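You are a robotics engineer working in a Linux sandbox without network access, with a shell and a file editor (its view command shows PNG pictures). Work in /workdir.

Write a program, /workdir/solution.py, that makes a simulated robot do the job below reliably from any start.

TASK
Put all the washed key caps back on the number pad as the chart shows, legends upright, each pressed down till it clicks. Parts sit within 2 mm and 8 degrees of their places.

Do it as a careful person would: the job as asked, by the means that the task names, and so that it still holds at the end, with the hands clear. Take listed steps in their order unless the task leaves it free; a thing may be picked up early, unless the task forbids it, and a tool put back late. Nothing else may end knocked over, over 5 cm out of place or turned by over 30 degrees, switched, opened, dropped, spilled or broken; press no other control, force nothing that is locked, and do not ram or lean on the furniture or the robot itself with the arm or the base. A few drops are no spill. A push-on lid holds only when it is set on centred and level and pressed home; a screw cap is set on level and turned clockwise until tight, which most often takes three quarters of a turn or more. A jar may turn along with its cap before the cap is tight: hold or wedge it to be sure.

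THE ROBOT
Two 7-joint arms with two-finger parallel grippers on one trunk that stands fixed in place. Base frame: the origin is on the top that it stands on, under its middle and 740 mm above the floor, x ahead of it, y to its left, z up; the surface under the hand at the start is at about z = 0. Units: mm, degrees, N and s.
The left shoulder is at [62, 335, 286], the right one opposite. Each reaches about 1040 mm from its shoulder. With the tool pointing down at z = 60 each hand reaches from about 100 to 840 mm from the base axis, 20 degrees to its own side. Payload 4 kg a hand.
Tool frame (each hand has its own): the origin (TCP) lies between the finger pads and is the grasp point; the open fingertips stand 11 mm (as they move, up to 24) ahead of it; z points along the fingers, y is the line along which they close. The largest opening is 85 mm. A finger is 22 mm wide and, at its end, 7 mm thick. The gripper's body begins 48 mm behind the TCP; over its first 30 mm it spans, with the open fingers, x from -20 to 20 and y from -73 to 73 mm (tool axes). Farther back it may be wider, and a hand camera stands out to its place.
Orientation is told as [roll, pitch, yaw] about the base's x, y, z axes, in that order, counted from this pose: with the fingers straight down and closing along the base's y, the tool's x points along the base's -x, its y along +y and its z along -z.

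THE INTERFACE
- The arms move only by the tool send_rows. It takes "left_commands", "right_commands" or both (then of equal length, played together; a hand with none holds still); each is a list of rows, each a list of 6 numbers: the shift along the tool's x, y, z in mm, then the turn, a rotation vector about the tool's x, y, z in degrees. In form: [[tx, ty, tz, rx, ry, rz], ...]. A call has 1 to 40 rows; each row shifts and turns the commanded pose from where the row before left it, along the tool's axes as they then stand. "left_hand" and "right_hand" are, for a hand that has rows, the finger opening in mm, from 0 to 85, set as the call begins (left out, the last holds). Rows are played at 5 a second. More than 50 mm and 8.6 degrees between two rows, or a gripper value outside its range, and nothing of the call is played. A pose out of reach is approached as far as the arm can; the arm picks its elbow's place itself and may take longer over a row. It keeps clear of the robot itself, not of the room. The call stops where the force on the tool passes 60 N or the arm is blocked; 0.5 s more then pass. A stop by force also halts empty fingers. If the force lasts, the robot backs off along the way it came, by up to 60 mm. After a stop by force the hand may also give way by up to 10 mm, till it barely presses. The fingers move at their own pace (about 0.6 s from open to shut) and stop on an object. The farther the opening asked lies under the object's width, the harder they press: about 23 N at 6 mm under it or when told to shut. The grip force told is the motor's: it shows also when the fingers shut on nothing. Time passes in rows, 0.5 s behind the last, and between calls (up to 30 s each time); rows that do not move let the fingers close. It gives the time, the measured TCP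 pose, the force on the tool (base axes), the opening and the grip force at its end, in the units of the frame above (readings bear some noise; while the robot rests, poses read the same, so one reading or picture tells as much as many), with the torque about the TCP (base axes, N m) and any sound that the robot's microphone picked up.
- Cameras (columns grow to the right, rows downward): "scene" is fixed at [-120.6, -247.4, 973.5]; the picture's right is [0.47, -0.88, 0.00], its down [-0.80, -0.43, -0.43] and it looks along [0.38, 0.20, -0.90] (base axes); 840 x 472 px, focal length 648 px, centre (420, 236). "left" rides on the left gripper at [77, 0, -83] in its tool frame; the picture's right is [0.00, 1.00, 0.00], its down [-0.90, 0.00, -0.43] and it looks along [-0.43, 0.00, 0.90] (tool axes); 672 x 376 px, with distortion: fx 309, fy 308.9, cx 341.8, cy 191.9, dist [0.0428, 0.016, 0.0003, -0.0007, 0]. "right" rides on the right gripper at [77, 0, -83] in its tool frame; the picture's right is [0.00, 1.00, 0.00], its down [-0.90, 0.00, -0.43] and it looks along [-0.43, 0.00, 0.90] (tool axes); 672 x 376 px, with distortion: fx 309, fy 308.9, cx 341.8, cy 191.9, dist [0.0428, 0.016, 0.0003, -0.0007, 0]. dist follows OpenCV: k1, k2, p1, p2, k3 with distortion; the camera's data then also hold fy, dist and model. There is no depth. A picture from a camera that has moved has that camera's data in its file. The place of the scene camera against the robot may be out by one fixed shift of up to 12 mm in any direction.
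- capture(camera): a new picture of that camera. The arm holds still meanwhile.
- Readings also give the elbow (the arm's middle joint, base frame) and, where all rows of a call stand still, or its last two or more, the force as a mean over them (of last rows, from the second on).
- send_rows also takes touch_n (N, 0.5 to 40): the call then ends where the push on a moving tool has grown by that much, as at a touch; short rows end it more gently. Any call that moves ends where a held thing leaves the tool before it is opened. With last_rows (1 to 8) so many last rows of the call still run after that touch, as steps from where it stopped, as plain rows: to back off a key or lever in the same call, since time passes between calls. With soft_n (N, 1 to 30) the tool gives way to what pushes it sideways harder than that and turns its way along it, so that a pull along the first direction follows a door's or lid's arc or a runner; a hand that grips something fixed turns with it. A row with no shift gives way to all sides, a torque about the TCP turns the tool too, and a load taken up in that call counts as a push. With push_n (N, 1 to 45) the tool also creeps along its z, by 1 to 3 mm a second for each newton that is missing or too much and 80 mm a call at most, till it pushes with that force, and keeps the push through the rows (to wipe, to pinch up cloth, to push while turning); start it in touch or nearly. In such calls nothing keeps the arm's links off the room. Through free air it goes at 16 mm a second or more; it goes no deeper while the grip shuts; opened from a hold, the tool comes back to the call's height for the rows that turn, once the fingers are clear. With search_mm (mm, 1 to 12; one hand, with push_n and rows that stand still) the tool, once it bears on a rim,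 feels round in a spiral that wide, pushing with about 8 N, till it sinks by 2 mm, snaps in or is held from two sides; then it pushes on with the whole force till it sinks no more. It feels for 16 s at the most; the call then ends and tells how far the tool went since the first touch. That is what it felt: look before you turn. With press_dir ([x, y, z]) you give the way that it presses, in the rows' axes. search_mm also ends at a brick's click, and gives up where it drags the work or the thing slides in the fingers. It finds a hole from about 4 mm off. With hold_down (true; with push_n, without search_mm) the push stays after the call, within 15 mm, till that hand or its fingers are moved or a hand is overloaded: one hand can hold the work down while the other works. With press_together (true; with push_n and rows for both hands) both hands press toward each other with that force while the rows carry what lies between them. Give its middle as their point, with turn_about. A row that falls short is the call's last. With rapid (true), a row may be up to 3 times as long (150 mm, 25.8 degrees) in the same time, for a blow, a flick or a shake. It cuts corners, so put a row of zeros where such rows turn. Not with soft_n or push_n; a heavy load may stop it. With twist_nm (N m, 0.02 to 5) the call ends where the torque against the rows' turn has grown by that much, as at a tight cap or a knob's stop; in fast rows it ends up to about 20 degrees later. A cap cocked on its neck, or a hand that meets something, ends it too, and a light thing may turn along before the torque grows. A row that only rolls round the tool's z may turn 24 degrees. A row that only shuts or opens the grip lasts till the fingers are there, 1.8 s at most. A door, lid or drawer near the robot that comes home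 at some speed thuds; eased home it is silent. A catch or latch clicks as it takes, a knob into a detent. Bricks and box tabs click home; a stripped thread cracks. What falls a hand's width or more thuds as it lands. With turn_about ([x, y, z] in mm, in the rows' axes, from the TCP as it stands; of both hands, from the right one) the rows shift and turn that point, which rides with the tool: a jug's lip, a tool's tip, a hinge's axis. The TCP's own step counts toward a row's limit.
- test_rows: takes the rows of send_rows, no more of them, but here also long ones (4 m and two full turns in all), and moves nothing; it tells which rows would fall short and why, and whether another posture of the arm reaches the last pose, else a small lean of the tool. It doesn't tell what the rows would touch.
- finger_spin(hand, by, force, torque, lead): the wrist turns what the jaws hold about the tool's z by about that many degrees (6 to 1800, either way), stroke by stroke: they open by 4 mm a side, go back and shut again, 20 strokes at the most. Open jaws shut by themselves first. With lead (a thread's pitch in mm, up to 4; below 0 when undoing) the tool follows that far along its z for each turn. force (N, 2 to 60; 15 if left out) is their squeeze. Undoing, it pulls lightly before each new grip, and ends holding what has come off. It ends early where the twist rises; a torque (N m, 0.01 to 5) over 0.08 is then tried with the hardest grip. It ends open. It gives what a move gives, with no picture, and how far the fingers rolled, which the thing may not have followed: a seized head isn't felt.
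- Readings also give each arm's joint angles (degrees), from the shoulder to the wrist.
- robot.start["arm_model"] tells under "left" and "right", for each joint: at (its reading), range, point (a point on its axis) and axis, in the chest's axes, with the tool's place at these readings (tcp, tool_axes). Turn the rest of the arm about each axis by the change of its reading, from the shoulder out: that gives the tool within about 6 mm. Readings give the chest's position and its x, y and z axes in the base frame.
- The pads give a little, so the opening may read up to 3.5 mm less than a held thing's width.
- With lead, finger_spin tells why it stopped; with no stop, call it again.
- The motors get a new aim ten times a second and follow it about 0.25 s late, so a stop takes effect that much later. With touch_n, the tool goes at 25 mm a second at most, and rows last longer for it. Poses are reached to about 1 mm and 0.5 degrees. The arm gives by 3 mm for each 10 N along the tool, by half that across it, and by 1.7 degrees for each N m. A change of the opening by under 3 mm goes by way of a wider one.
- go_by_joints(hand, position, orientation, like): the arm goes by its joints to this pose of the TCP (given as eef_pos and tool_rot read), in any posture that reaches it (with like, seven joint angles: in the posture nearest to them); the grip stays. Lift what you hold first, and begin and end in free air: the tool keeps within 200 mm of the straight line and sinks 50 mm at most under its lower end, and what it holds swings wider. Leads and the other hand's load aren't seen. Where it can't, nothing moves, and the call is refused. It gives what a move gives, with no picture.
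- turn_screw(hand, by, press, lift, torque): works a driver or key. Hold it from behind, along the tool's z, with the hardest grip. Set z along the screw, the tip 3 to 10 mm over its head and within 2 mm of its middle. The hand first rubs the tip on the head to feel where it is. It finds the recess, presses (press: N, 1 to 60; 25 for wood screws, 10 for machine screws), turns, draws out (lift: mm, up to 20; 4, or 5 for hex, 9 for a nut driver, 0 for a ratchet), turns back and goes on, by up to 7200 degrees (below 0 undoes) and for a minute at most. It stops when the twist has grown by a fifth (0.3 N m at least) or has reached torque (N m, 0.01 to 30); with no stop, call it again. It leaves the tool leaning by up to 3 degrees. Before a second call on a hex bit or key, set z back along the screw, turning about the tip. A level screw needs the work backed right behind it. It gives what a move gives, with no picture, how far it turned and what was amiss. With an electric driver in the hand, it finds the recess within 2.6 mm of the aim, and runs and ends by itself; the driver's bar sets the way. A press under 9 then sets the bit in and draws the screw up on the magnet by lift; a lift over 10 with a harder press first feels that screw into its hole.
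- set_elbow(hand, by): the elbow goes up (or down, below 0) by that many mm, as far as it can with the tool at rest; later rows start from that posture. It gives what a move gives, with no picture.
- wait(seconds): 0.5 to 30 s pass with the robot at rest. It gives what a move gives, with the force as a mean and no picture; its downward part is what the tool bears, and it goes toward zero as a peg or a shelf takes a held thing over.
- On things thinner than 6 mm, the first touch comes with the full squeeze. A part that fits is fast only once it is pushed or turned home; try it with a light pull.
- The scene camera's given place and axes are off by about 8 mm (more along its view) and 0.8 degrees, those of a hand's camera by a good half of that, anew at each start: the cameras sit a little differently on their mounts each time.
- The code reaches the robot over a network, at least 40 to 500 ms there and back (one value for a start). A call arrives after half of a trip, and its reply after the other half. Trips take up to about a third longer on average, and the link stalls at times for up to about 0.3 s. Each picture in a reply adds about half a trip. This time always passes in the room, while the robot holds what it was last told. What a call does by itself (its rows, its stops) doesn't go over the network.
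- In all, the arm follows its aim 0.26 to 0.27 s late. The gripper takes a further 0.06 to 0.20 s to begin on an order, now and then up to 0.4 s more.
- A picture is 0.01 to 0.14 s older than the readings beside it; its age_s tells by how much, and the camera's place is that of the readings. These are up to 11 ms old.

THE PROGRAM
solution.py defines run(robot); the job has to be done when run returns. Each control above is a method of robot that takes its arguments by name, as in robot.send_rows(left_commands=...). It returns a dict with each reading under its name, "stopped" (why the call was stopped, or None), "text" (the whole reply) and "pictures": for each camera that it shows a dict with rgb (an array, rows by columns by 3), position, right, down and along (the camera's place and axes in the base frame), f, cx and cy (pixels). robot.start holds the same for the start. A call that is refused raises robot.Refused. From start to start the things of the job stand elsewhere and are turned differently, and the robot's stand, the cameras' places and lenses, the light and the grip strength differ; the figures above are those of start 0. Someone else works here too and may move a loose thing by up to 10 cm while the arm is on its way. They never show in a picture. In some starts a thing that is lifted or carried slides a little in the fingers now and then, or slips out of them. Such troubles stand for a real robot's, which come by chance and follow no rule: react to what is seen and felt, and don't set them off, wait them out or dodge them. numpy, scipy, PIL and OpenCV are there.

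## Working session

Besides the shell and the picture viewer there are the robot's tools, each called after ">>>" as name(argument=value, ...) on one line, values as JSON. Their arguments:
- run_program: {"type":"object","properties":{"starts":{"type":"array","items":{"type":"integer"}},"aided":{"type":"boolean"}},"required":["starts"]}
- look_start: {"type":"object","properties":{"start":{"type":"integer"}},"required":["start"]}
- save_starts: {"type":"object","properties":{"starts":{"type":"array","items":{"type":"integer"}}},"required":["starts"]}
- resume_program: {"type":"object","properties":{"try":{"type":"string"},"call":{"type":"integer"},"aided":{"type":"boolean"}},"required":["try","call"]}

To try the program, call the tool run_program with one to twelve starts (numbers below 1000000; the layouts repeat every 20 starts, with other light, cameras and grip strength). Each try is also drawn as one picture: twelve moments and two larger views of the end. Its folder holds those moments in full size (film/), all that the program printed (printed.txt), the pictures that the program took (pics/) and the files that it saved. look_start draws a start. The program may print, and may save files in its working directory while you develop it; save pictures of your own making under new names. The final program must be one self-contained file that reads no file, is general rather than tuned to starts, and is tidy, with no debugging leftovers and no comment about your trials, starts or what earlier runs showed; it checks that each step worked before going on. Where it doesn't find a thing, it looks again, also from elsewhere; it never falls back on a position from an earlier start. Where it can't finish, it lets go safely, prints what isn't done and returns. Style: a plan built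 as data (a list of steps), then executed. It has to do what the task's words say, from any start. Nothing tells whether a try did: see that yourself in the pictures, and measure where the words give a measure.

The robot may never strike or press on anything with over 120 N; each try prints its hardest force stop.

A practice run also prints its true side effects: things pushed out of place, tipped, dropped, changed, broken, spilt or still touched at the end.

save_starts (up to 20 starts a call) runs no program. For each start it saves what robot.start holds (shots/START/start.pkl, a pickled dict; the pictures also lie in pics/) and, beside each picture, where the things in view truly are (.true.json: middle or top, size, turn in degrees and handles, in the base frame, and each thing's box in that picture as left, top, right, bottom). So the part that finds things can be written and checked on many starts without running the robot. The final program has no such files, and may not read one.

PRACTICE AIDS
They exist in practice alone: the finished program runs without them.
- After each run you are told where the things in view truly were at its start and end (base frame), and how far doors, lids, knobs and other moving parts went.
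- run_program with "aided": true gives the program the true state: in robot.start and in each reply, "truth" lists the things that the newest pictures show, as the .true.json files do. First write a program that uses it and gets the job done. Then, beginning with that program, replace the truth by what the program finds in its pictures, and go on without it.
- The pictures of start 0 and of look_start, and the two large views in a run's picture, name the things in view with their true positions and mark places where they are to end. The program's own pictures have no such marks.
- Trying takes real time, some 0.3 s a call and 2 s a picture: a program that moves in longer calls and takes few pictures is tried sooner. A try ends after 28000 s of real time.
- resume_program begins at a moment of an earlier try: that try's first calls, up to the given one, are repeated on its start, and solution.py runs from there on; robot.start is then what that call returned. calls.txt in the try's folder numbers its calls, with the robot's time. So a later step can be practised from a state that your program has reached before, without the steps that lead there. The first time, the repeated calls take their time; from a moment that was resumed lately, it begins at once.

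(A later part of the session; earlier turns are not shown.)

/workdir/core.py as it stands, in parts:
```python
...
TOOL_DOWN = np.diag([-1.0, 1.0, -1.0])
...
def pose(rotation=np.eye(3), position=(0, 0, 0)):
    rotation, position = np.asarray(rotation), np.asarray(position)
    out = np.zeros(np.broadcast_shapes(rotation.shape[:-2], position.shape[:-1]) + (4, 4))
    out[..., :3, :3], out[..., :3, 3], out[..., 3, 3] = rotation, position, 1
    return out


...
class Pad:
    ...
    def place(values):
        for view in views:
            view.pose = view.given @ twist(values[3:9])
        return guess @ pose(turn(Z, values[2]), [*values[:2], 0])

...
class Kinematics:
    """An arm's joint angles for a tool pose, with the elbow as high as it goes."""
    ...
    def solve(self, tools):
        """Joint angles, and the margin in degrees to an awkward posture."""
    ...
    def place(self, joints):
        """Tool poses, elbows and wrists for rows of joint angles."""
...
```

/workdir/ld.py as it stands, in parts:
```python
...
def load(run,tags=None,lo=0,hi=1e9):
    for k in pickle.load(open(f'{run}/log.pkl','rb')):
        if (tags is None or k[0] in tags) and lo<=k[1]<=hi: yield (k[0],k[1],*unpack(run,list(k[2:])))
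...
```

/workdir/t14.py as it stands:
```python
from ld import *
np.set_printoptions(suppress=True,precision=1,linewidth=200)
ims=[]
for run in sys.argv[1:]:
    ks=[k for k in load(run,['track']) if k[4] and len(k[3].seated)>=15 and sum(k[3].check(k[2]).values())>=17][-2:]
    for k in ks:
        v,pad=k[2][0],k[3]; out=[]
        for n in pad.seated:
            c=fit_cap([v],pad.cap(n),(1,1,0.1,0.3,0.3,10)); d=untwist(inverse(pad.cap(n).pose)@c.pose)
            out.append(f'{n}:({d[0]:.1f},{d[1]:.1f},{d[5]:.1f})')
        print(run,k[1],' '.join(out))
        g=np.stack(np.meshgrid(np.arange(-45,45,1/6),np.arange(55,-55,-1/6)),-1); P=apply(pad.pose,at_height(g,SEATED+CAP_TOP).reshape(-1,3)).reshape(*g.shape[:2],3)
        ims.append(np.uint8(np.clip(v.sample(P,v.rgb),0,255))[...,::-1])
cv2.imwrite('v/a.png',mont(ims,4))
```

```bash
cd /workdir && grep -H -B3 -A3 -E 'REFUSED|dj (126|174|23)' runs/01[0-3]*/log.txt | cut -c6-190; cat build.sh; ls mains
```

```text
011_start40/log.txt-[2467]   #853 send r 3 hand=0 t=2179.5 1.2s [ 313.5 -250.4   42.6] [ 0.1  8.  60.3] F [ 0.  -0.9  0.5] gap 17.9   
011_start40/log.txt-[2468]   #854 send r 2  t=2180.7 0.9s [ 311.5 -251.3   93. ] [ 0.1  8.  60.3] F [-0.3 -0.4  0. ] gap 17.9   
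011_start40/log.txt-[2468] STEP lay #854 (array([ 316., -244.,   22.]), 'Num Lock')
011_start40/log.txt:[2468]   REFUSED go_by_joints it found no way there; nothing moved
011_start40/log.txt-[2477]   #855 send r 40  t=2189.9 8.9s [313.    0.7  80. ] [-38.9   9.8 -77. ] F [-0.4 -1.5 -0.1] gap 17.9   
011_start40/log.txt-[2480]   #856 send r 12  t=2192.9 2.7s [284.5  74.   90.6] [ 0.3 52.5  0.2] F [ 0.9 -0.1  1. ] gap 17.9   
011_start40/log.txt-[2483]   #857 send r 10 ch_n=2.5 t=2195.5 2.5s [284.9  74.7  50.7] [ 0.2 52.5  0. ] F [-0.5  0.2  0. ] gap 17.9   

011_start40/log.txt-[2539]   #885 send r 3 hand=0 t=2266.2 1.0s [266.4  72.6  43.2] [ 0.  -0.3 -1.3] F [0.1 0.4 0.9] gap 17.9   
011_start40/log.txt-[2540]   #886 send r 2  t=2267.2 0.8s [267.5  71.8  93.7] [ 0.  -0.3 -1.3] F [ 0.   0.2 -0.4] gap 17.9   
011_start40/log.txt-[2540] STEP lay #886 (array([274.,  73.,  22.]), 'Num Lock')
011_start40/log.txt:[2540]   REFUSED go_by_joints it found no way there; nothing moved
011_start40/log.txt-[2549]   #887 send r 40  t=2276.2 8.2s [297.8  30.5  81.2] [ 29.8  36.  174.9] F [ 0.4 -0.3  0.1] gap 17.9   
011_start40/log.txt-[2550]   #888 send r 6  t=2278.0 1.4s [306.1  38.7  92.6] [  0.3  52.6 135.2] F [0.2 0.9 0.4] gap 17.9   
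011_start40/log.txt-[2551]   #889 send r 9 ch_n=2.5 t=2280.4 1.6s [306.   39.2  52.4] [  0.2  52.5 135.1] F [-0.2  0.3 -0.2] gap 17.9   

011_start40/log.txt-[2616]  grip right SLANT lean 59 hold [ -0.  -20.7  19.2] open 25.0 hover 50 cost 7.9 neighbours [] 3.2s
011_start40/log.txt-[2616] STEP pick #927 (array([182., -96.,  13.]), '3')
011_start40/log.txt-[2619]   #928 send r 3 hand=25 t=2367.2 2.9s [  98.7 -100.5  107. ] [  0.2 -30.1  -0.2] F [ 1.3  0.6 -0.4] gap 25.3   
011_start40/log.txt:[2619]   REFUSED go_by_joints it found no way there; nothing moved
011_start40/log.txt-[2622]   #929 send r 28  t=2374.6 3.3s [ 168.6 -101.8   78.2] [   0.2   59.3 -176.7] F [-0.3  0.6 -0.9] gap 25.5   
011_start40/log.txt-[2623]   seen None square [ 189.6 -100.5    8.8] tilt 96.8 m 0.00 sh 0.77 sc 8.9
011_start40/log.txt-[2623]  again [-0.8  0.1 -0.   0.   0.  -0.3]

011_start40/log.txt-[2627] STEP lay #934 (array([182., -96.,  13.]), '3')
011_start40/log.txt-[2635] PRINT Trouble in the step lay: there is no place to lay the cap.
011_start40/log.txt-[2635] STEP set_down #934 (array([182., -96.,  13.]), '3')
011_start40/log.txt:[2639]   REFUSED go_by_joints it found no way there; nothing moved
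011_start40/log.txt-[2640]   #935 send r 2  t=2390.7 0.7s [ 167.3 -100.6   78.7] [   0.    59.3 -176.9] F [0.4 1.  0.5] gap 17.7   
011_start40/log.txt-[2641]   #936 send r 9 ch_n=2.5 t=2393.1 1.7s [ 167.  -101.9   41.9] [   0.1   59.4 -176.9] F [0.3 0.  0.5] gap 17.7   
011_start40/log.txt-[2643]   #937 send r 13 ch_n=2.5 t=2396.3 1.9s [ 168.5 -101.4   28.2] [   0.    59.3 -177. ] F [ 0.6 -0.1  0.4] gap 17.7   

013_start41/log.txt-[1214]   #519 send r 3 hand=0 t=1317.3 0.9s [ 439.2 -254.4   35. ] [  0.1   8.2 169.6] F [0.5 0.8 0.3] gap 18.1   
013_start41/log.txt-[1215]   #520 send r 3  t=1318.6 0.9s [ 439.9 -255.8  140.3] [  0.1   8.3 169.6] F [-0.3 -0.1 -0.2] gap 18.1   
013_start41/log.txt-[1215] STEP lay #520 (array([ 434., -256.,   13.]), None)
013_start41/log.txt:[1215]   REFUSED go_by_joints it found no way there; nothing moved
013_start41/log.txt-[1221]   #521 send r 32  t=1325.9 5.4s [285.5 116.3  91.2] [  0.2  52.4 -45.1] F [-0.5  0.1 -0.8] gap 18.1   
013_start41/log.txt-[1225]   keys send_rows ['stopped', 'text', 'clock', "right joints allow a turn about the tool's z of", 'chest position', 'chest axes', 'stopped in row 22 (right han
013_start41/log.txt-[1225]   #522 send r 22 ch_n=2.5 t=1331.0 4.0s [285.5 116.7  39.1] [  0.1  52.4 -45.2] F [-0.7 -0.3  0.7] gap 18.1 TOUCH  

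013_start48/log.txt-[260]   #91 send l 2  t=268.9 1.1s [301.3 108.5  88.5] [ 0.1  0.  67.5] F [-1.  -0.8  0.3] gap 15.7   
013_start48/log.txt-[260] STEP insert #91 (array([296., 110.,  13.]), '8')
013_start48/log.txt-[264]   keys go_by_joints ['stopped', 'text', 'clock', 'chest position', 'chest axes', 'stopped (left hand)', 'pictures']
013_start48/log.txt:[264]   #92 go_b l   t=273.4 4.2s [313.2  49.6  87.3] [  0.1  -0.1 114.5] F [-0.2 -0.2  1. ] gap 0.0 stopped (left hand): the held thing left the tool; the commanded
013_start48/log.txt-[264] PRINT Trouble in the step insert: the left arm stopped on its way (stopped (left hand): the held thing left the tool; the commanded pose is now the measured on
013_start48/log.txt-[264] STEP check_pad #92
013_start48/log.txt-[266]   #93 go_b l   t=275.6 1.2s [ 247.3 -154.4   84. ] [ -0.2  -0.3 105.2] F [ 0.1 -0.2  0.1] gap 0.0   dj 2 

013_start48/log.txt-[829]   #350 send l 3 hand=0 t=923.9 1.0s [ 367.1 -221.4   38.3] [ 0.  -0.1 48.6] F [-0.5  0.6 -0.4] gap 16.2   
013_start48/log.txt-[830]   #351 send l 2  t=924.9 0.7s [ 367.9 -219.3   87.9] [ 0.  -0.1 48.6] F [ 0.1  0.2 -0.4] gap 16.2   
013_start48/log.txt-[830] STEP insert #351 (array([ 362., -222.,   13.]), 'Del')
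013_start48/log.txt:[836]   #352 go_b l   t=931.4 6.5s [ 292.1 -205.8   82. ] [  0.    0.  150.9] F [-1.   0.2 -0.2] gap 0.0 stopped (left hand): the held thing left the tool; the comma
013_start48/log.txt-[836] PRINT Trouble in the step insert: the left arm stopped on its way (stopped (left hand): the held thing left the tool; the commanded pose is now the measured on
013_start48/log.txt-[836] STEP check_pad #352
013_start48/log.txt-[837]   #353 go_b l   t=933.0 1.0s [ 245.4 -158.2   84.2] [  0.1   0.1 150.2] F [-0.7 -0.2  0.6] gap 0.0   dj 0 

013_start48/log.txt-[1534]   #628 send l 3 hand=0 t=1673.4 1.1s [ 221.  -300.4   50.6] [   0.     0.  -149.1] F [-0.2  0.   0.3] gap 15.9   
013_start48/log.txt-[1535]   #629 send l 2  t=1674.4 0.7s [ 219.4 -299.6   99.6] [   0.1    0.  -149.1] F [0.  1.  0.5] gap 15.9   
013_start48/log.txt-[1535] STEP insert #629 (array([ 222., -301.,   22.]), 'Back')
013_start48/log.txt:[1537]   #630 go_b l   t=1676.8 1.7s [ 264.3 -240.9   85.1] [   0.3    0.  -115.1] F [0.4 0.  0.2] gap 0.0 stopped (left hand): the held thing left the tool; the com
013_start48/log.txt-[1537] PRINT Trouble in the step insert: the left arm stopped on its way (stopped (left hand): the held thing left the tool; the commanded pose is now the measured o
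013_start48/log.txt-[1537] STEP check_pad #630
013_start48/log.txt-[1538]   #631 go_b l   t=1678.5 1.0s [ 248.3 -165.9   84.2] [   0.3   -0.3 -104.9] F [-0.3 -0.3  0. ] gap 0.0   dj 2 

013_start48/log.txt-[2398]   #989 send l 3 hand=0 t=2794.2 0.8s [ 205.4 -289.3   43.5] [ 0.1 52.6 75.8] F [-0.2 -0.2  0.8] gap 15.8   
013_start48/log.txt-[2399]   #990 send l 2  t=2795.3 0.7s [ 206.3 -288.8   93.5] [ 0.1 52.6 75.9] F [-0.1 -0.1  0.7] gap 15.8   
013_start48/log.txt-[2399] STEP insert #990 (array([ 196., -310.,   13.]), 'Back')
013_start48/log.txt:[2399]   REFUSED go_by_joints it found no way there; nothing moved
013_start48/log.txt-[2404]   #991 send l 34  t=2803.0 4.6s [ 360.  -107.4  110. ] [   0.1   -0.2 -135. ] F [-0.5  0.5 -0.4] gap 15.8   
013_start48/log.txt-[2407]   #992 go_b l   t=2808.2 3.4s [ 287.4 -183.1   76. ] [  0.1   0.1 -89.6] F [ 1.  -0.3 -0.1] gap 15.8   dj 2 
013_start48/log.txt-[2409]   seen Back square [ 287.7 -189.    46.8] tilt 1.2 m 0.88 sh 0.78 sc 17.1
#!/bin/bash
# usage: build.sh [final]
cd /workdir; cat parts/*.py mains/dev.py > core.py
if [ "$1" = final ]; then cat parts/*.py > solution.py; else cat core.py $1 > solution.py; fi; python3 -m py_compile solution.py && python3 -c "import core"; python3 -m pyflakes core.py 2>/dev/null
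collect.py
dev.py
err.py
exp1.py
kin.py
```

```bash
cd /workdir && cat > mains/exp2.py <<'E'

def run(robot):
    P=builtins.print
    r=robot.start
    P(sorted(k for k in r if not k.startswith(('left_','right_'))))
    P('joints',r['right_joint angles'],r['right_eef_pos'],r['right_tool_rot'],r['right_elbow'],r['right_finger_gap'])
    def go(pos,rot,like):
        try:
            k=dict(hand='right',position=pos,orientation=rot)
            if like is not None: k['like']=like
            r=robot.go_by_joints(**k); P(' ok',pos,rot,r['right_joint angles'],r['stopped']); return True
        except robot.Refused as e: P(' refused',pos,rot,like,e); return False
    r=robot.send_rows(right_commands=[[0]*6]); P(r['text'])
    go([360,-100,130],[0,0,90],[20,30,0,110,0,40,50])
    go([284.5,116.7,130],[0.1,52.3,-45.3],[34.5,50.7,0,99.7,-61.5,62.4,146.8])
E
./build.sh mains/exp2.py
```

```text
(no output)
```

>>> resume_program(try="013_start41", call=524)

```text
start 41: the program ran to its end; ended at 1355 s after 3 calls; force stops 0; side effects: none; picture: runs/014_start41/film.png
truly, at the start (base frame, mm): lock key cap middle [182.0, -16.0, 9.0], turned -29.0 degrees; slash key cap middle [143.0, -63.0, 9.0], turned 51.0 degrees; star key cap middle [207.0, -61.0, 9.0], turned -169.0 degrees; back key cap middle [388.0, 247.0, 9.0], turned -11.0 degrees; seven key cap middle [129.0, 43.0, 9.0], turned 167.0 degrees; eight key cap middle [406.0, 189.0, 9.0], turned 53.0 degrees; nine key cap middle [188.0, 151.0, 9.0], turned 122.0 degrees; minus key cap middle [325.0, 275.0, 9.0], turned 92.0 degrees; four key cap middle [197.0, 43.0, 9.0], turned 88.0 degrees; five key cap middle [393.0, -195.0, 9.0], turned -99.0 degrees; six key cap middle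 [393.0, 47.0, 9.0], turned -59.0 degrees; plus key cap middle [337.0, -297.0, 9.0], turned -71.0 degrees; one key cap middle [287.0, -294.0, 9.0], turned -45.0 degrees; two key cap middle [402.0, -68.0, 9.0], turned -39.0 degrees; three key cap middle [404.0, -268.0, 9.0], turned -120.0 degrees; enter key cap middle [156.0, -126.0, 9.0], turned 119.0 degrees
truly, at the end (base frame, mm): slash key cap middle [338.0, 1.0, 17.0], turned -91.0 degrees; star key cap middle [338.0, -18.0, 17.0], turned -90.0 degrees; back key cap middle [338.0, -37.0, 17.0], turned -90.0 degrees; eight key cap middle [319.0, 1.0, 17.0], turned -90.0 degrees; nine key cap middle [319.0, -18.0, 17.0], turned -90.0 degrees; minus key cap middle [319.0, -37.0, 17.0], turned -91.0 degrees; four key cap middle [300.0, 20.0, 17.0], turned -90.0 degrees; five key cap middle [272.0, 130.0, 21.0], turned 45.0 degrees; six key cap middle [300.0, -18.0, 17.0], turned -90.0 degrees; plus key cap middle [300.0, -37.0, 17.0], turned -91.0 degrees; one key cap middle [281.0, 20.0, 17.0], turned -91.0 degrees; two key cap middle [281.0, 1.0, 17.0], turned -90.0 degrees; three key cap middle [281.0, -18.0, 17.0], turned -90.0 degrees; enter key cap middle [272.0, -37.0, 17.0], turned -91.0 degrees; zero key cap middle [262.0, 11.0, 17.0], turned -90.0 degrees; point key cap middle [262.0, -18.0, 17.0], turned -90.0 degrees
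['arm_model', 'chest axes', 'chest position', 'clock', 'pictures', "right joints allow a turn about the tool's z of", 'stopped', 'text']
joints [-0.6, 73.4, -65.0, 98.2, 13.8, 38.8, 86.1] [284.9, 116.4, 89.7] [0.2, 52.4, -45.2] [460.6, -345.6, 410.3] 25.1
clock: 1333.8
left_eef_pos: [320.0, 600.0, 330.6]
left_tool_rot: [0.0, -0.2, 89.8]
left_wrist_force: [-0.4, 0.0, -0.5]
left_mean force: [0.14, 0.02, 0.27]
left_wrist_torque: [-0.01, 0.0, 0.0]
left_finger_gap: 85.2
left_finger_force: 0.1
left_joint angles: [-45.3, 8.9, 1.0, 92.3, 0.0, 78.6, 136.4]
left_elbow: [102.7, 380.2, 701.4]
right_eef_pos: [284.9, 116.7, 89.3]
right_tool_rot: [0.1, 52.5, -45.1]
right_wrist_force: [0.1, -0.4, -0.4]
right_mean force: [-0.18, 0.22, 0.07]
right_wrist_torque: [-0.03, -0.03, 0.0]
right_finger_gap: 25.1
right_finger_force: 0.1
right_joint angles: [-0.6, 73.6, -65.1, 98.1, 13.8, 38.8, 86.2]
right_elbow: [459.9, -343.2, 410.6]
right joints allow a turn about the tool's z of: [320.0, -130.0]
chest position: [0.1, 0.1, 285.7]
chest axes: [[1.0, 0.0, 0.0], [0.0, 1.0, 0.0], [0.0, 0.0, 1.0]]
 ok [360, -100, 130] [0, 0, 90] [88.1, 63.5, 98.7, 116.0, -62.3, 85.9, -61.1] None
 ok [284.5, 116.7, 130] [0.1, 52.3, -45.3] [36.5, 45.8, 3.1, 99.5, -60.6, 66.5, 142.8] None
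```

```bash
cd /workdir && cat > mains/exp2.py <<'E'

def run(robot):
    P=builtins.print
    st=pickle.load(open('/workdir/shots/1/start.pkl','rb')) if False else robot.start
    kin=Kinematics(robot.start['arm_model']['right'],robot.start['chest position'])
    def T(r,p): return pose(Rotation.from_euler('xyz',r,degrees=True).as_matrix()@TOOL_DOWN,p)
    def go(j,tag=''):
        tool=kin.place(np.array([j]))[0][0]
        rot=Rotation.from_matrix(tool[:3,:3]@TOOL_DOWN).as_euler('xyz',degrees=True)
        try:
            r=robot.go_by_joints(hand='right',position=tool[:3,3].tolist(),orientation=rot.tolist(),like=list(map(float,j))); P(tag,'ok',np.round(j),'dj',np.abs(r['right_joint angles']-np.array(j)).max().round(),r['stopped']); return True
        except robot.Refused as e: P(tag,'refused',np.round(j),e); return False
    S=lambda t:kin.solve(t[None])[0][0]
    go(S(T([0.1,52.3,-45.3],[284.5,116.7,130])),'up')
    go(S(T([0,0,-45.3],[284.5,0,160])),'mid')
    for (a,b) in [(T([0.1,8.3,169.6],[439.9,-255.8,140.3]),T([0.1,52.3,-45.3],[284.5,116.7,99.3])),
                  (T([0.1,8,60.3],[311.5,-251.3,93]),T([.3,52.5,.2],[284.5,74,90.6])),
                  (T([0,0,-1.3],[267.5,71.8,100]),T([.3,52.6,135.2],[306.1,38.7,92.6]))]:
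        A,B=S(a),S(b)
        go(S(T([0,0,90],[300,-100,160])),'mid')
        go(A,'A')
        if not go(B,'B'):
            for n in (2,4):
                ok=all(go(j,f'  1/{n}') for j in np.linspace(A,B,n+1)[1:])
                if ok: break
E
./build.sh mains/exp2.py
```

```text
(no output)
```

>>> resume_program(try="013_start41", call=524)

```text
start 41: the program ran to its end; ended at 1443 s after 11 calls; force stops 0; side effects: none; picture: runs/015_start41/film.png
truly, at the start (base frame, mm): lock key cap middle [182.0, -16.0, 9.0], turned -29.0 degrees; slash key cap middle [143.0, -63.0, 9.0], turned 51.0 degrees; star key cap middle [207.0, -61.0, 9.0], turned -169.0 degrees; back key cap middle [388.0, 247.0, 9.0], turned -11.0 degrees; seven key cap middle [129.0, 43.0, 9.0], turned 167.0 degrees; eight key cap middle [406.0, 189.0, 9.0], turned 53.0 degrees; nine key cap middle [188.0, 151.0, 9.0], turned 122.0 degrees; minus key cap middle [325.0, 275.0, 9.0], turned 92.0 degrees; four key cap middle [197.0, 43.0, 9.0], turned 88.0 degrees; five key cap middle [393.0, -195.0, 9.0], turned -99.0 degrees; six key cap middle [393.0, 47.0, 9.0], turned -59.0 degrees; plus key cap middle [337.0, -297.0, 9.0], turned -71.0 degrees; one key cap middle [287.0, -294.0, 9.0], turned -45.0 degrees; two key cap middle [402.0, -68.0, 9.0], turned -39.0 degrees; three key cap middle [404.0, -268.0, 9.0], turned -120.0 degrees; enter key cap middle [156.0, -126.0, 9.0], turned 119.0 degrees
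truly, at the end (base frame, mm): lock key cap middle [339.0, 20.0, 17.0], turned -90.0 degrees; slash key cap middle [338.0, 1.0, 17.0], turned -91.0 degrees; star key cap middle [338.0, -18.0, 17.0], turned -90.0 degrees; back key cap middle [338.0, -37.0, 17.0], turned -90.0 degrees; seven key cap middle [319.0, 20.0, 17.0], turned -91.0 degrees; eight key cap middle [319.0, 1.0, 17.0], turned -90.0 degrees; nine key cap middle [319.0, -18.0, 17.0], turned -90.0 degrees; minus key cap middle [319.0, -37.0, 17.0], turned -91.0 degrees; four key cap middle [300.0, 20.0, 17.0], turned -90.0 degrees; six key cap middle [300.0, -18.0, 17.0], turned -90.0 degrees; plus key cap middle [300.0, -37.0, 17.0], turned -91.0 degrees; one key cap middle [281.0, 20.0, 17.0], turned -91.0 degrees; two key cap middle [281.0, 1.0, 17.0], turned -90.0 degrees; three key cap middle [281.0, -18.0, 17.0], turned -90.0 degrees; enter key cap middle [272.0, -37.0, 17.0], turned -91.0 degrees; zero key cap middle [262.0, 11.0, 17.0], turned -90.0 degrees
up ok [ 34.  46.  -0. 100. -59.  65. 142.] dj 3.0 None
mid ok [ 56.  22.  -0. 108.   0.  49.  79.] dj 3.0 None
mid ok [  44.   15.   -0.  120.   -0.   45. -134.] dj 1.0 None
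A ok [ 14.  19.  -0. 120.   6.  34. -29.] dj 1.0 None
B ok [ 34.  50.  -0. 100. -61.  63. 146.] dj 4.0 None
mid ok [  44.   15.   -0.  120.   -0.   45. -134.] dj 2.0 None
A ok [  23.   21.   -0.  131.    8.   34. -150.] dj 3.0 None
B ok [ 41.  63.  -0.  66. -31.  95. 150.] dj 4.0 None
mid ok [  44.   15.   -0.  120.   -0.   45. -134.] dj 2.0 None
A ok [ 63.  34.  -0. 102.   0.  44. 116.] dj 4.0 None
B ok [  82.   56.   -0.   85.   40.   81. -149.] dj 2.0 None
```

```bash
cd /workdir && awk '/STEP insert #990/{f=1} f' runs/013_start48/log.txt | head -48 | cut -c1-210; awk '/STEP insert/{b=""} {b=b"\n"$0} /sits badly/{print b}' runs/013_start48/log.txt | cut -c1-200
```

```text
[2399] STEP insert #990 (array([ 196., -310.,   13.]), 'Back')
[2399]   REFUSED go_by_joints it found no way there; nothing moved
[2404]   #991 send l 34  t=2803.0 4.6s [ 360.  -107.4  110. ] [   0.1   -0.2 -135. ] F [-0.5  0.5 -0.4] gap 15.8   
[2407]   #992 go_b l   t=2808.2 3.4s [ 287.4 -183.1   76. ] [  0.1   0.1 -89.6] F [ 1.  -0.3 -0.1] gap 15.8   dj 2 
[2409]   seen Back square [ 287.7 -189.    46.8] tilt 1.2 m 0.88 sh 0.78 sc 17.1
[2409]  inhand [-0.6  0.3 -0.1  0.   1.2  0.2] held [-6.   0.3 28.7] 0.7s
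[2410]  track True [ 0.9 -0.6  0.1  0.   0.  -0.2] 17/17 [] 0.6s
[2413]   #994 send l 13 ch_n=3 t=2812.9 2.9s [ 287.  -182.5   50.5] [  0.1   0.1 -89.6] F [-0.6  0.5 -0.3] gap 15.8   
[2413]  lower 0.11 miss [-0.82  0.94]
[2414]   #995 send l 3 hand=20.3 t=2814.5 0.9s [ 287.5 -183.4   50.8] [  0.1   0.1 -89.7] F [-0.5 -0.4 -0.6] gap 20.7   
[2414]   #996 send l 1  t=2815.3 0.5s [ 288.7 -183.5   65.2] [  0.1   0.1 -89.7] F [ 0.4 -0.3  0. ] gap 20.7   
[2414] STEP press #996 (array([ 288., -189.,   17.]), 'Back')
[2415]   #997 send l 1 hand=0 t=2816.7 0.7s [ 288.7 -189.5   61.5] [  0.1   0.1 -89.7] F [-0.3 -0.4  0.1] gap 0.1   
[2416]   #998 send l 9 ch_n=3 t=2819.1 1.4s [ 287.8 -189.1   51.3] [  0.1   0.2 -89.7] F [-0.2  0.8  2.4] gap 0.1   
[2417]   #999 send l 2  t=2820.2 0.8s [ 288.3 -188.    95.3] [  0.1   0.1 -89.7] F [-0.7  0.1  0.2] gap 0.1   
[2417] PRINT Trouble in the step press: the cap Back doesn't click.
[2417] STEP examine #999 (array([ 288., -189.,   17.]), 'Back')
[2418]   #1000 go_b l   t=2821.6 0.9s [ 277.3 -230.4   74.7] [  -0.1    0.2 -105.1] F [0.6 0.8 0.5] gap 0.1   dj 1 
[2419]   #1001 send l 3 hand=85 t=2823.5 0.8s [ 277.5 -230.3   75. ] [  -0.1    0.2 -105. ] F [ 0.8 -0.5 -1. ] gap 85.4   
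[2423]   #1003 go_b l   t=2830.3 3.1s [ 288.3 -190.    65.9] [ -0.1 -14.9 150. ] F [0.4 0.1 0.4] gap 85.4   dj 1 
[2426]  identify 2 Back square [ 287.9 -189.7   17.4] tilt 0.0 m 0.88 sh 0.88 sc 31.6 2.6s
[2426] STEP reach_seat #1004 (array([ 288., -189.,   17.]), 'Back')
[2428]   #1005 send l 3 hand=0 t=2834.8 1.8s [ 287.9 -190.    66.4] [ -0.1 -14.9 150. ] F [ 0.3 -0.2 -0.1] gap 0.1   
[2431]   #1006 go_b l   t=2842.7 3.3s [ 288.1 -188.9   91. ] [-0.1  0.3  0.3] F [-0.2  0.6 -0.5] gap 0.1   dj 3 
[2431] STEP press #1006 (array([ 288., -189.,   17.]), 'Back')
[2432]   #1007 send l 1 hand=0 t=2843.5 0.6s [ 288.8 -188.8   60.9] [-0.1  0.3  0.3] F [-0.2  0.5 -0.9] gap 0.1   
[2434]   #1008 send l 9 ch_n=3 t=2846.3 1.7s [ 288.3 -188.8   51.3] [-0.1  0.3  0.3] F [0.4 0.1 0.7] gap 0.1 TOUCH  
[2436]   #1009 send l 12 ch_n=14 t=2849.2 2.7s [ 288.6 -189.4   49.9] [-0.1  0.3  0.3] F [0.1 1.  1.6] gap 0.1 TOUCH  heard: snap
[2437]   #1010 send l 2  t=2850.2 0.7s [ 288.1 -188.    95. ] [-0.1  0.3  0.3] F [-0.8  0.1  0.4] gap 0.1   
[2437] PRINT Back is on.
[2437] STEP check_pad #1010
[2438]   #1011 go_b l   t=2851.6 0.7s [ 256.1 -160.5   84.2] [-0.2  0.   0. ] F [ 0.3 -0.2 -0.4] gap 0.1   dj 2 
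[2439]   #1012 send l 3 hand=85 t=2853.4 0.7s [ 256.  -160.5   84. ] [-0.1  0.   0. ] F [-0.6 -0.1  0.5] gap 85.2   
[2440]  track True [ 0.3 -0.9  0.   0.   0.  -0.2] 18/18 [] 0.6s
[2444]   #1014 go_b l   t=2861.1 3.7s [ 246.8 -156.8   84.3] [  0.2  -0.1 119.7] F [-0.1 -0.4  0.5] gap 85.2   dj 2 
[2445]  track True [ 0.2  0.  -0.1 -0.  -0.  -0. ] 18/18 [] 0.5s
[2445] STEP go_on #1015
[2445] STEP finish #1015
[2448]   #1016 go_b l   t=2866.8 2.3s [359.4 219.9 330.5] [-0.2  0.1 90.3] F [-0.1 -0.3 -0.2] gap 85.2   dj 4 
[2450]   #1017 go_b l   t=2870.9 1.7s [320.3 600.3 330.4] [ 0.   0.2 90.1] F [ 0.5 -0.9 -0.2] gap 85.2   dj 2 
[2450] PRINT All caps are on the pad.
[2450] END cpu 411

[572] STEP insert #238 (array([ 122., -108.,   13.]), '5')
[575]   #239 go_b l   t=654.7 2.5s [ 249.5 -150.9   74.2] [  0.    0.  179.7] F [ 0.4 -0.2 -0.1] gap 16.6   dj 1 
[576]   seen 5 square [ 251.5 -150.9   46.9] tilt 0.5 m 0.96 sh 0.76 sc 18.5
[576]  inhand [ 0.6 -0.1  0.1 -0.1  0.6  0. ] held [ 2.  -0.1 26.8] 0.6s
[576]  track True [-0.4 -0.2  0.2  0.  -0.  -0.1] 10/10 [] 0.1s
[576] PRINT Trouble in the step insert: the cap sits badly in the fingers.
```

```bash
cd /workdir && for r in runs/013*; do echo $r; grep -E 'STEP insert|lower|track|inhand' $r/log.txt | awk '/STEP insert/{printf "\n%s ", $NF; f=1; next} /lower/{if(f) printf "L%s ",$3} /inhand/{printf "H%s%s%s%s%s%s%s ",$3,$4" ",$5" ",$6" ",$7" ",$8" ",$9}' | cut -c1-150 | awk '{printf "%s | ",$0} NR%2==0{print ""}'; echo; done; for r in runs/013*; do python t14.py $r | tail -3; done
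```

```text
runs/013_start41
 | '-') H[1.3 -0. 0.1 -0.2 1.3 0.3] L-0.39 L-0.3  | 
'Back') H[0.0.4 0. 0. 0.2 0.3] held L-0.96 L0.11  | 'Del') H[0.1 0.5 0. 0.1 -0.4 0.4] L-0.3 L0.2  | 
'8') H[-0.9-0. -0.1 -0.1 1.9 0.2] held L0.05 L0.4  | '9') H[-0.2-0. -0.2 -0.1 1.7 0.2] held L-0.28 L-0.03  | 
'0') H[0.1 0.1 -0.1 0. 0.7 -0. L-0.43 L-0.91  | '6') H[0.6 0.2 -0. -0. 2.2 0.3] L0.59 L0.61  | 
'4') H[0.3 0.3 -0.1 0. 1.6 0.3] L0.01 L-0.51  | '7') H[0.3 -0.5 0. -0.2 2.3 0.2] L0.4 L-0.1  | 
Lock') H[-0.4-0.3 -0. -0.2 -0.3 0.3] held L-0.04 L0.41  | '/') H[0.7 -0.2 -0. -0.2 -0.1 0.4] L0.3 L0.11  | 
'*') H[-0.30.1 -0.1 -0.1 2.2 0.4] held L0.02 L-0.05 L3.69 L-0.51  | '2') H[-0.20. -0. -0.1 1.6 0.3] held L0.26 L-0.3  | 
'Enter') H[0.6 -0.3 0.1 -0. -0. -0.1] L0.3 L0.21  | '3') H[-0.3-0. -0. -0.1 0.5 0.4] held L-0.09 L-0.51  | 
'1') H[0.2 -0.3 0.1 -0.2 1.5 0.3] L0.18 L0.41  | '+') H[0.4 0.4 -0. 0.1 1.5 0.2] L0.4 L0.08 L3.6  | 

runs/013_start48
 | '8') L-0.29  | 
'4') H[1.4 -0.2 0. -0.1 0.9 0. L-0.47 L0.3  | 'Back') L-0.4  | 
Lock') H[-1.-0.2 -0.1 -0. -0.6 -0.2] held L-1.59 L-0.55 L3.8 L-1.02  | '2') H[0.6 0. 0.1 -0.2 0.3 0.4] L-1.01 L0.39  | 
'6') H[1.3 -0.2 0. -0.1 -0.2 0. L-1.24 L-1.91  | '5') H[0.6 -0.1 0.1 -0.1 0.6 0. L3.94 L-0.91  | 
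'5') H[-0.0. 0. -0.1 1.1 0.4] held L0.34 L-0.58 L4.09 L0.09  | '9') H[-0.60.3 -0.1 0.1 2.5 0.1] held L0.13 L-0.29  | 
'-') H[-0.10. 0. 0. -0.3 -0. ] L-0.74 L-0.49  | '+') H[0.4 -0.1 -0.1 -0.1 1. 0.1] L0.25 L0.19  | 
'Del') L-1.2  | '1') H[0.3 0.1 0. 0.1 1. -0.1] L0.24 L0.41  | 
'*') H[0.8 -0.3 0. -0.1 -0.4 -0. L0.55 L-0.72 L3.56 L0.17 L5.09 L0.49  | '7') H[0. 0.6 -0. -0.1 -0.1 0.7] L0.09 L-0.25 L4.55 L0.41  | 
'Enter') H[1.1 -0.1 0.1 -0.1 0.2 -0. L-0.23 L-0.17 L4.09 L0.09  | '3') H[-0.1-0. -0. 0. 1. -0.1] held L-0.18 L-0.29  | 
'/') H[0.9 -0.4 0. -0.1 2.6 -0.1] L1.82 H[0.2 -0.4 0.1 -0.1 0.5 -0.1] L0.71 L0.39 L3.82 L-1.5  | 'Back') L0.36 L3.1 L0.16 L4.43 L-0.81  | 
'Del') H[-0.3-0.3 0. 0. -2.2 -0.3] held L0.57 L-1.02  | '0') H[-0.7-0.6 -0. -0.2 0.2 0.1] held L0.11 L0.47 L4.2 L0.03 L3.98 L0.97 L6.0 L-0.61  | 
'8') H[0.9 -0.5 -0. -0.1 1. -0.2] L0.82 L-0.66  | 'Back') H[-0.60.3 -0.1 0. 1.2 0.2] held L0.11  | 

runs/013_start50
 | 'Back') H[-0.80.1 -0.1 -0. 0.7 0.2] held L-0.58 L-0.16 L4.0 L-0.2  | 
'8') H[-0.3-0.4 0.1 -0. 0.6 -0.2] held L-0.28 L-0.48  | Lock') H[-1.10.3 -0. 0. 1.2 0.1] held L0.08 L0.08  | 
'0') H[-0.60.6 0.1 -0. 0.8 -0.2] held L0.24 L0.37 L4.17 L0.2  | '-') H[0.1 -0.1 -0. -0. 0.8 -0.2] L0.1 L-0.51  | 
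'9') H[0.1 -0.7 -0. -0.2 -1. -0.1] L-1.02 L0.37 L3.69 L-1.12 L3.18 L0.14 L4.27 L-0.71  | '2') H[0.1 -0.2 0. -0.1 1. 0. L-0.27 L0.2  | 
'Del') H[0.6 -0. 0.2 -0.1 1.6 0.3] L-0.03 L0.33  | 'Enter') H[1.1 0.9 -0.1 -0.2 1.1 0.7] L0.23 L0.81  | 
'4') H[0.50.5 0.1 0. 0.2 0.2] held L1.66 L0.01  | '+') H[1.8 -0.4 0.2 -0.3 1.2 0.1] L0.07 L-0.1  | 
'5') H[-0.30.3 0.1 0. 0.3 0.3] held L-0.22 L-1.36 L4.08 L-0.1  | '/') H[0.1 -0.2 0.1 -0.1 -0.1 0.2] L-0.05 L-1.0  | 
'3') H[0.9 -0.4 0.1 -0.1 0.8 -0.1] L0.58 L0.0  | '1') H[-0.0. 0. -0.1 -0.1 0.1] held L-0.14 L-0.4  | 
'7') H[0.30.4 0. 0.1 1.1 0. ] L0.61 L0.22  | '*') H[-0.2-0.1 -0.1 -0.2 0.9 0.3] held L1.86 L-0.41  | 
'6') H[-0.70.3 -0.1 0.2 -0.1 -0.3] held L0.01  | 
runs/013_start59
 | '4') H[0. -0.1 -0. 0. 1.9 -0.1] L-0.49 L-0.52  | 
'2') H[1. -0. 0.1 -0.1 1.4 0.2] L0.16 L0.21  | '-') H[1.1 -0.2 0.1 -0.1 0.3 0.2] L-0.09 L0.01  | 
'Back') H[2.6 -0. -0. -0.1 1.7 0.2] L0.13 L0.72  | '/') H[-1.2-0.4 -0. -0.2 -0.8 0.3] held L0.7 L0.1  | 
'6') H[0.9 -0.8 0. -0.2 0.8 0. L0.09 L-0.41  | '8') H[0.5 0.3 0. 0.1 1.4 -0.1] L-0.06 L0.3  | 
'*') H[-0.20. -0.1 -0.1 2.3 0.2] held L-0.01 L-0.71  | '0') H[0.3 0.6 -0.1 0.1 1.8 0.6] L0.36 L-0.7  | 
'9') H[0.7 0.2 -0. 0.1 2.8 -0.1] L0.16 L-0.6  | 'Del') H[0.50.4 0. 0. 2.2 0. ] L0.29 L-0.47 L2.84 L-0.6 L4.41 L-0.1  | 
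'+') H[1.2 -0.9 -0.1 -0.2 -0.9 -0.2] L0.38 L-0.15 L3.55 L-0.2  | 'Enter') H[0.10.2 0. 0.1 1. 0.3] held L0.17 L1.7 L1.8 L1.6 L0.28 L3.86 L-0.11  | 
Lock') H[0.3 -0. 0.1 -0. 2.9 0.1] L0.16 L1.05 L3.75 L-0.73  | '3') H[1.2 0.2 0. -0.1 1.6 0.3] L0.4 L-0.16 L3.99 L-0.52  | 
'7') H[1.4 -1.4 0. -0.4 1.4 0.1] L0.46 L0.4  | '1') H[-0.7-0. -0. -0.1 1.5 0.3] held L0.13 L0.05 L3.62 L0.13 L0.34 L0.52 L-0.05 L0.51 L7.6 L0.34 L0.42 L-0.09 L-0.18 L-0.06  | 
'5') H[-0.20. 0.1 -0. -2.8 0. ] L7.95 H[0.7 -0.7 0.2 -0.2 -0.7 -0.1] L5.49 H[-2.6-0.1 0.1 0. -2.4 -0.4] held L-0.33  | 
runs/013_start41 463 -:(0.1,-0.1,-0.4) Back:(0.0,0.0,-0.0) Del:(0.1,0.3,-0.5) 8:(-0.0,-0.1,-0.3) 9:(0.0,-0.1,2.2) 0:(0.1,0.3,-0.1) 6:(-0.0,0.0,-0.6) 4:(0.1,0.1,0.4) 7:(-0.0,-0.0,-0.6) Num Lock:(0.1,0.0,-0.2) /:(-0.1,-0.0,1.3) *:(0.1,0.0,0.6) 2:(0.0,0.1,-0.5) Enter:(-0.0,0.3,0.3) 3:(0.0,0.0,-1.0) 1:(0.0,0.1,0.8) +:(0.0,0.1,-0.3)
runs/013_start41 465 -:(-0.1,0.1,-0.2) Back:(-0.1,-0.1,-1.0) Del:(0.0,0.0,2.7) 8:(0.0,-0.1,-0.8) 9:(-0.0,0.0,3.7) 0:(0.1,0.2,-0.4) 6:(-0.1,-0.1,-0.6) 4:(-0.0,-0.1,0.8) 7:(0.0,0.1,0.6) Num Lock:(0.0,-0.0,0.9) /:(0.1,-0.1,0.2) *:(-0.0,-0.1,0.4) 2:(0.1,0.0,-0.9) Enter:(-0.2,0.0,-0.3) 3:(-0.1,-0.0,-0.1) 1:(0.0,0.0,0.7) +:(-0.3,-0.1,-1.6)
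runs/013_start48 1013 4:(0.0,-0.0,0.5) Num Lock:(0.0,-0.0,0.1) 2:(-0.1,0.1,0.2) 6:(0.0,-0.0,0.4) 5:(-0.1,-0.0,0.2) 9:(0.1,-0.0,0.5) -:(-0.0,-0.0,-0.3) +:(-0.0,-0.0,-0.1) 1:(0.0,0.1,0.0) *:(0.1,-0.1,1.0) 7:(0.0,-0.0,0.7) Enter:(-0.1,-0.0,-0.2) 3:(0.0,0.0,0.7) /:(-0.1,-0.1,-0.3) Del:(-0.0,0.0,-0.5) 0:(0.0,-0.1,0.2) 8:(-0.1,-0.1,0.1) Back:(0.1,-0.2,0.5)
runs/013_start48 1015 4:(0.1,0.0,0.5) Num Lock:(0.2,0.1,1.0) 2:(0.1,0.0,0.4) 6:(-0.0,-0.0,0.5) 5:(0.1,0.0,1.1) 9:(-0.0,-0.0,-0.1) -:(0.0,-0.0,-0.1) +:(-0.0,-0.0,0.6) 1:(0.2,0.0,0.2) *:(-0.1,0.1,1.5) 7:(0.2,0.0,0.4) Enter:(0.0,0.0,0.0) 3:(-0.0,-0.0,1.0) /:(0.1,0.2,1.5) Del:(-0.0,0.1,-0.9) 0:(0.2,0.1,0.5) 8:(0.1,-0.0,0.7) Back:(0.0,0.1,0.5)
runs/013_start50 1059 Back:(-0.1,-0.1,0.2) 8:(-0.0,-0.1,0.3) Num Lock:(0.1,-0.1,-0.2) 0:(0.1,0.2,-0.6) -:(-0.1,-0.1,-0.2) 9:(0.0,-0.0,0.4) 2:(0.0,0.1,0.6) Del:(0.1,0.2,0.5) Enter:(-0.0,0.2,0.7) 4:(0.2,0.2,0.5) +:(-0.1,0.1,0.6) 5:(0.0,0.1,1.0) /:(-0.0,-0.1,1.0) 3:(0.0,0.0,-0.2) 1:(0.1,0.2,0.1) 7:(0.1,-0.0,-1.5) *:(-0.0,-0.1,0.6) 6:(0.1,0.0,0.1)
runs/013_start50 1061 Back:(-0.1,-0.1,0.2) 8:(0.1,-0.1,-0.8) Num Lock:(0.2,-0.1,0.2) 0:(0.1,-0.1,-1.2) -:(-0.1,-0.0,-0.7) 9:(-0.0,-0.0,0.1) 2:(0.1,0.1,0.5) Del:(0.0,-0.0,0.3) Enter:(0.0,0.1,1.0) 4:(0.1,0.0,1.2) +:(-0.0,0.0,0.5) 5:(0.1,-0.0,0.2) /:(0.1,-0.2,0.2) 3:(-0.0,0.1,0.0) 1:(0.1,0.1,0.4) 7:(0.1,-0.0,-1.6) *:(0.0,-0.1,1.3) 6:(-0.0,0.0,0.1)
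runs/013_start59 996 4:(0.0,-0.0,0.7) 2:(-0.1,0.1,-0.0) -:(-0.0,-0.1,1.4) Back:(0.1,-0.2,1.3) /:(-0.0,-0.1,-0.6) 6:(0.0,-0.1,0.4) 8:(-0.0,-0.1,-0.7) *:(0.1,-0.1,1.3) 0:(0.1,-0.0,0.1) 9:(0.1,-0.0,0.9) Del:(-0.0,0.1,0.5) +:(-0.1,-0.0,0.6) Enter:(-0.1,-0.0,0.0) Num Lock:(0.1,0.0,-1.1) 3:(-0.0,0.0,0.5) 7:(0.0,-0.0,0.8) 1:(0.0,0.1,0.1) 5:(-0.0,0.0,0.1)
runs/013_start59 998 4:(0.1,0.0,0.1) 2:(-0.0,0.1,-0.4) -:(-0.0,-0.0,1.4) Back:(0.0,-0.0,0.7) /:(-0.1,-0.1,0.9) 6:(0.0,-0.1,0.8) 8:(-0.0,-0.0,0.1) *:(0.0,-0.1,0.8) 0:(0.1,0.1,0.2) 9:(0.0,-0.0,0.5) Del:(0.1,0.1,0.6) +:(0.0,-0.0,0.4) Enter:(0.0,0.1,0.3) Num Lock:(0.0,-0.1,-0.7) 3:(0.1,0.0,0.5) 7:(0.0,0.0,0.5) 1:(0.1,0.1,0.2) 5:(-0.0,-0.0,0.1)
```

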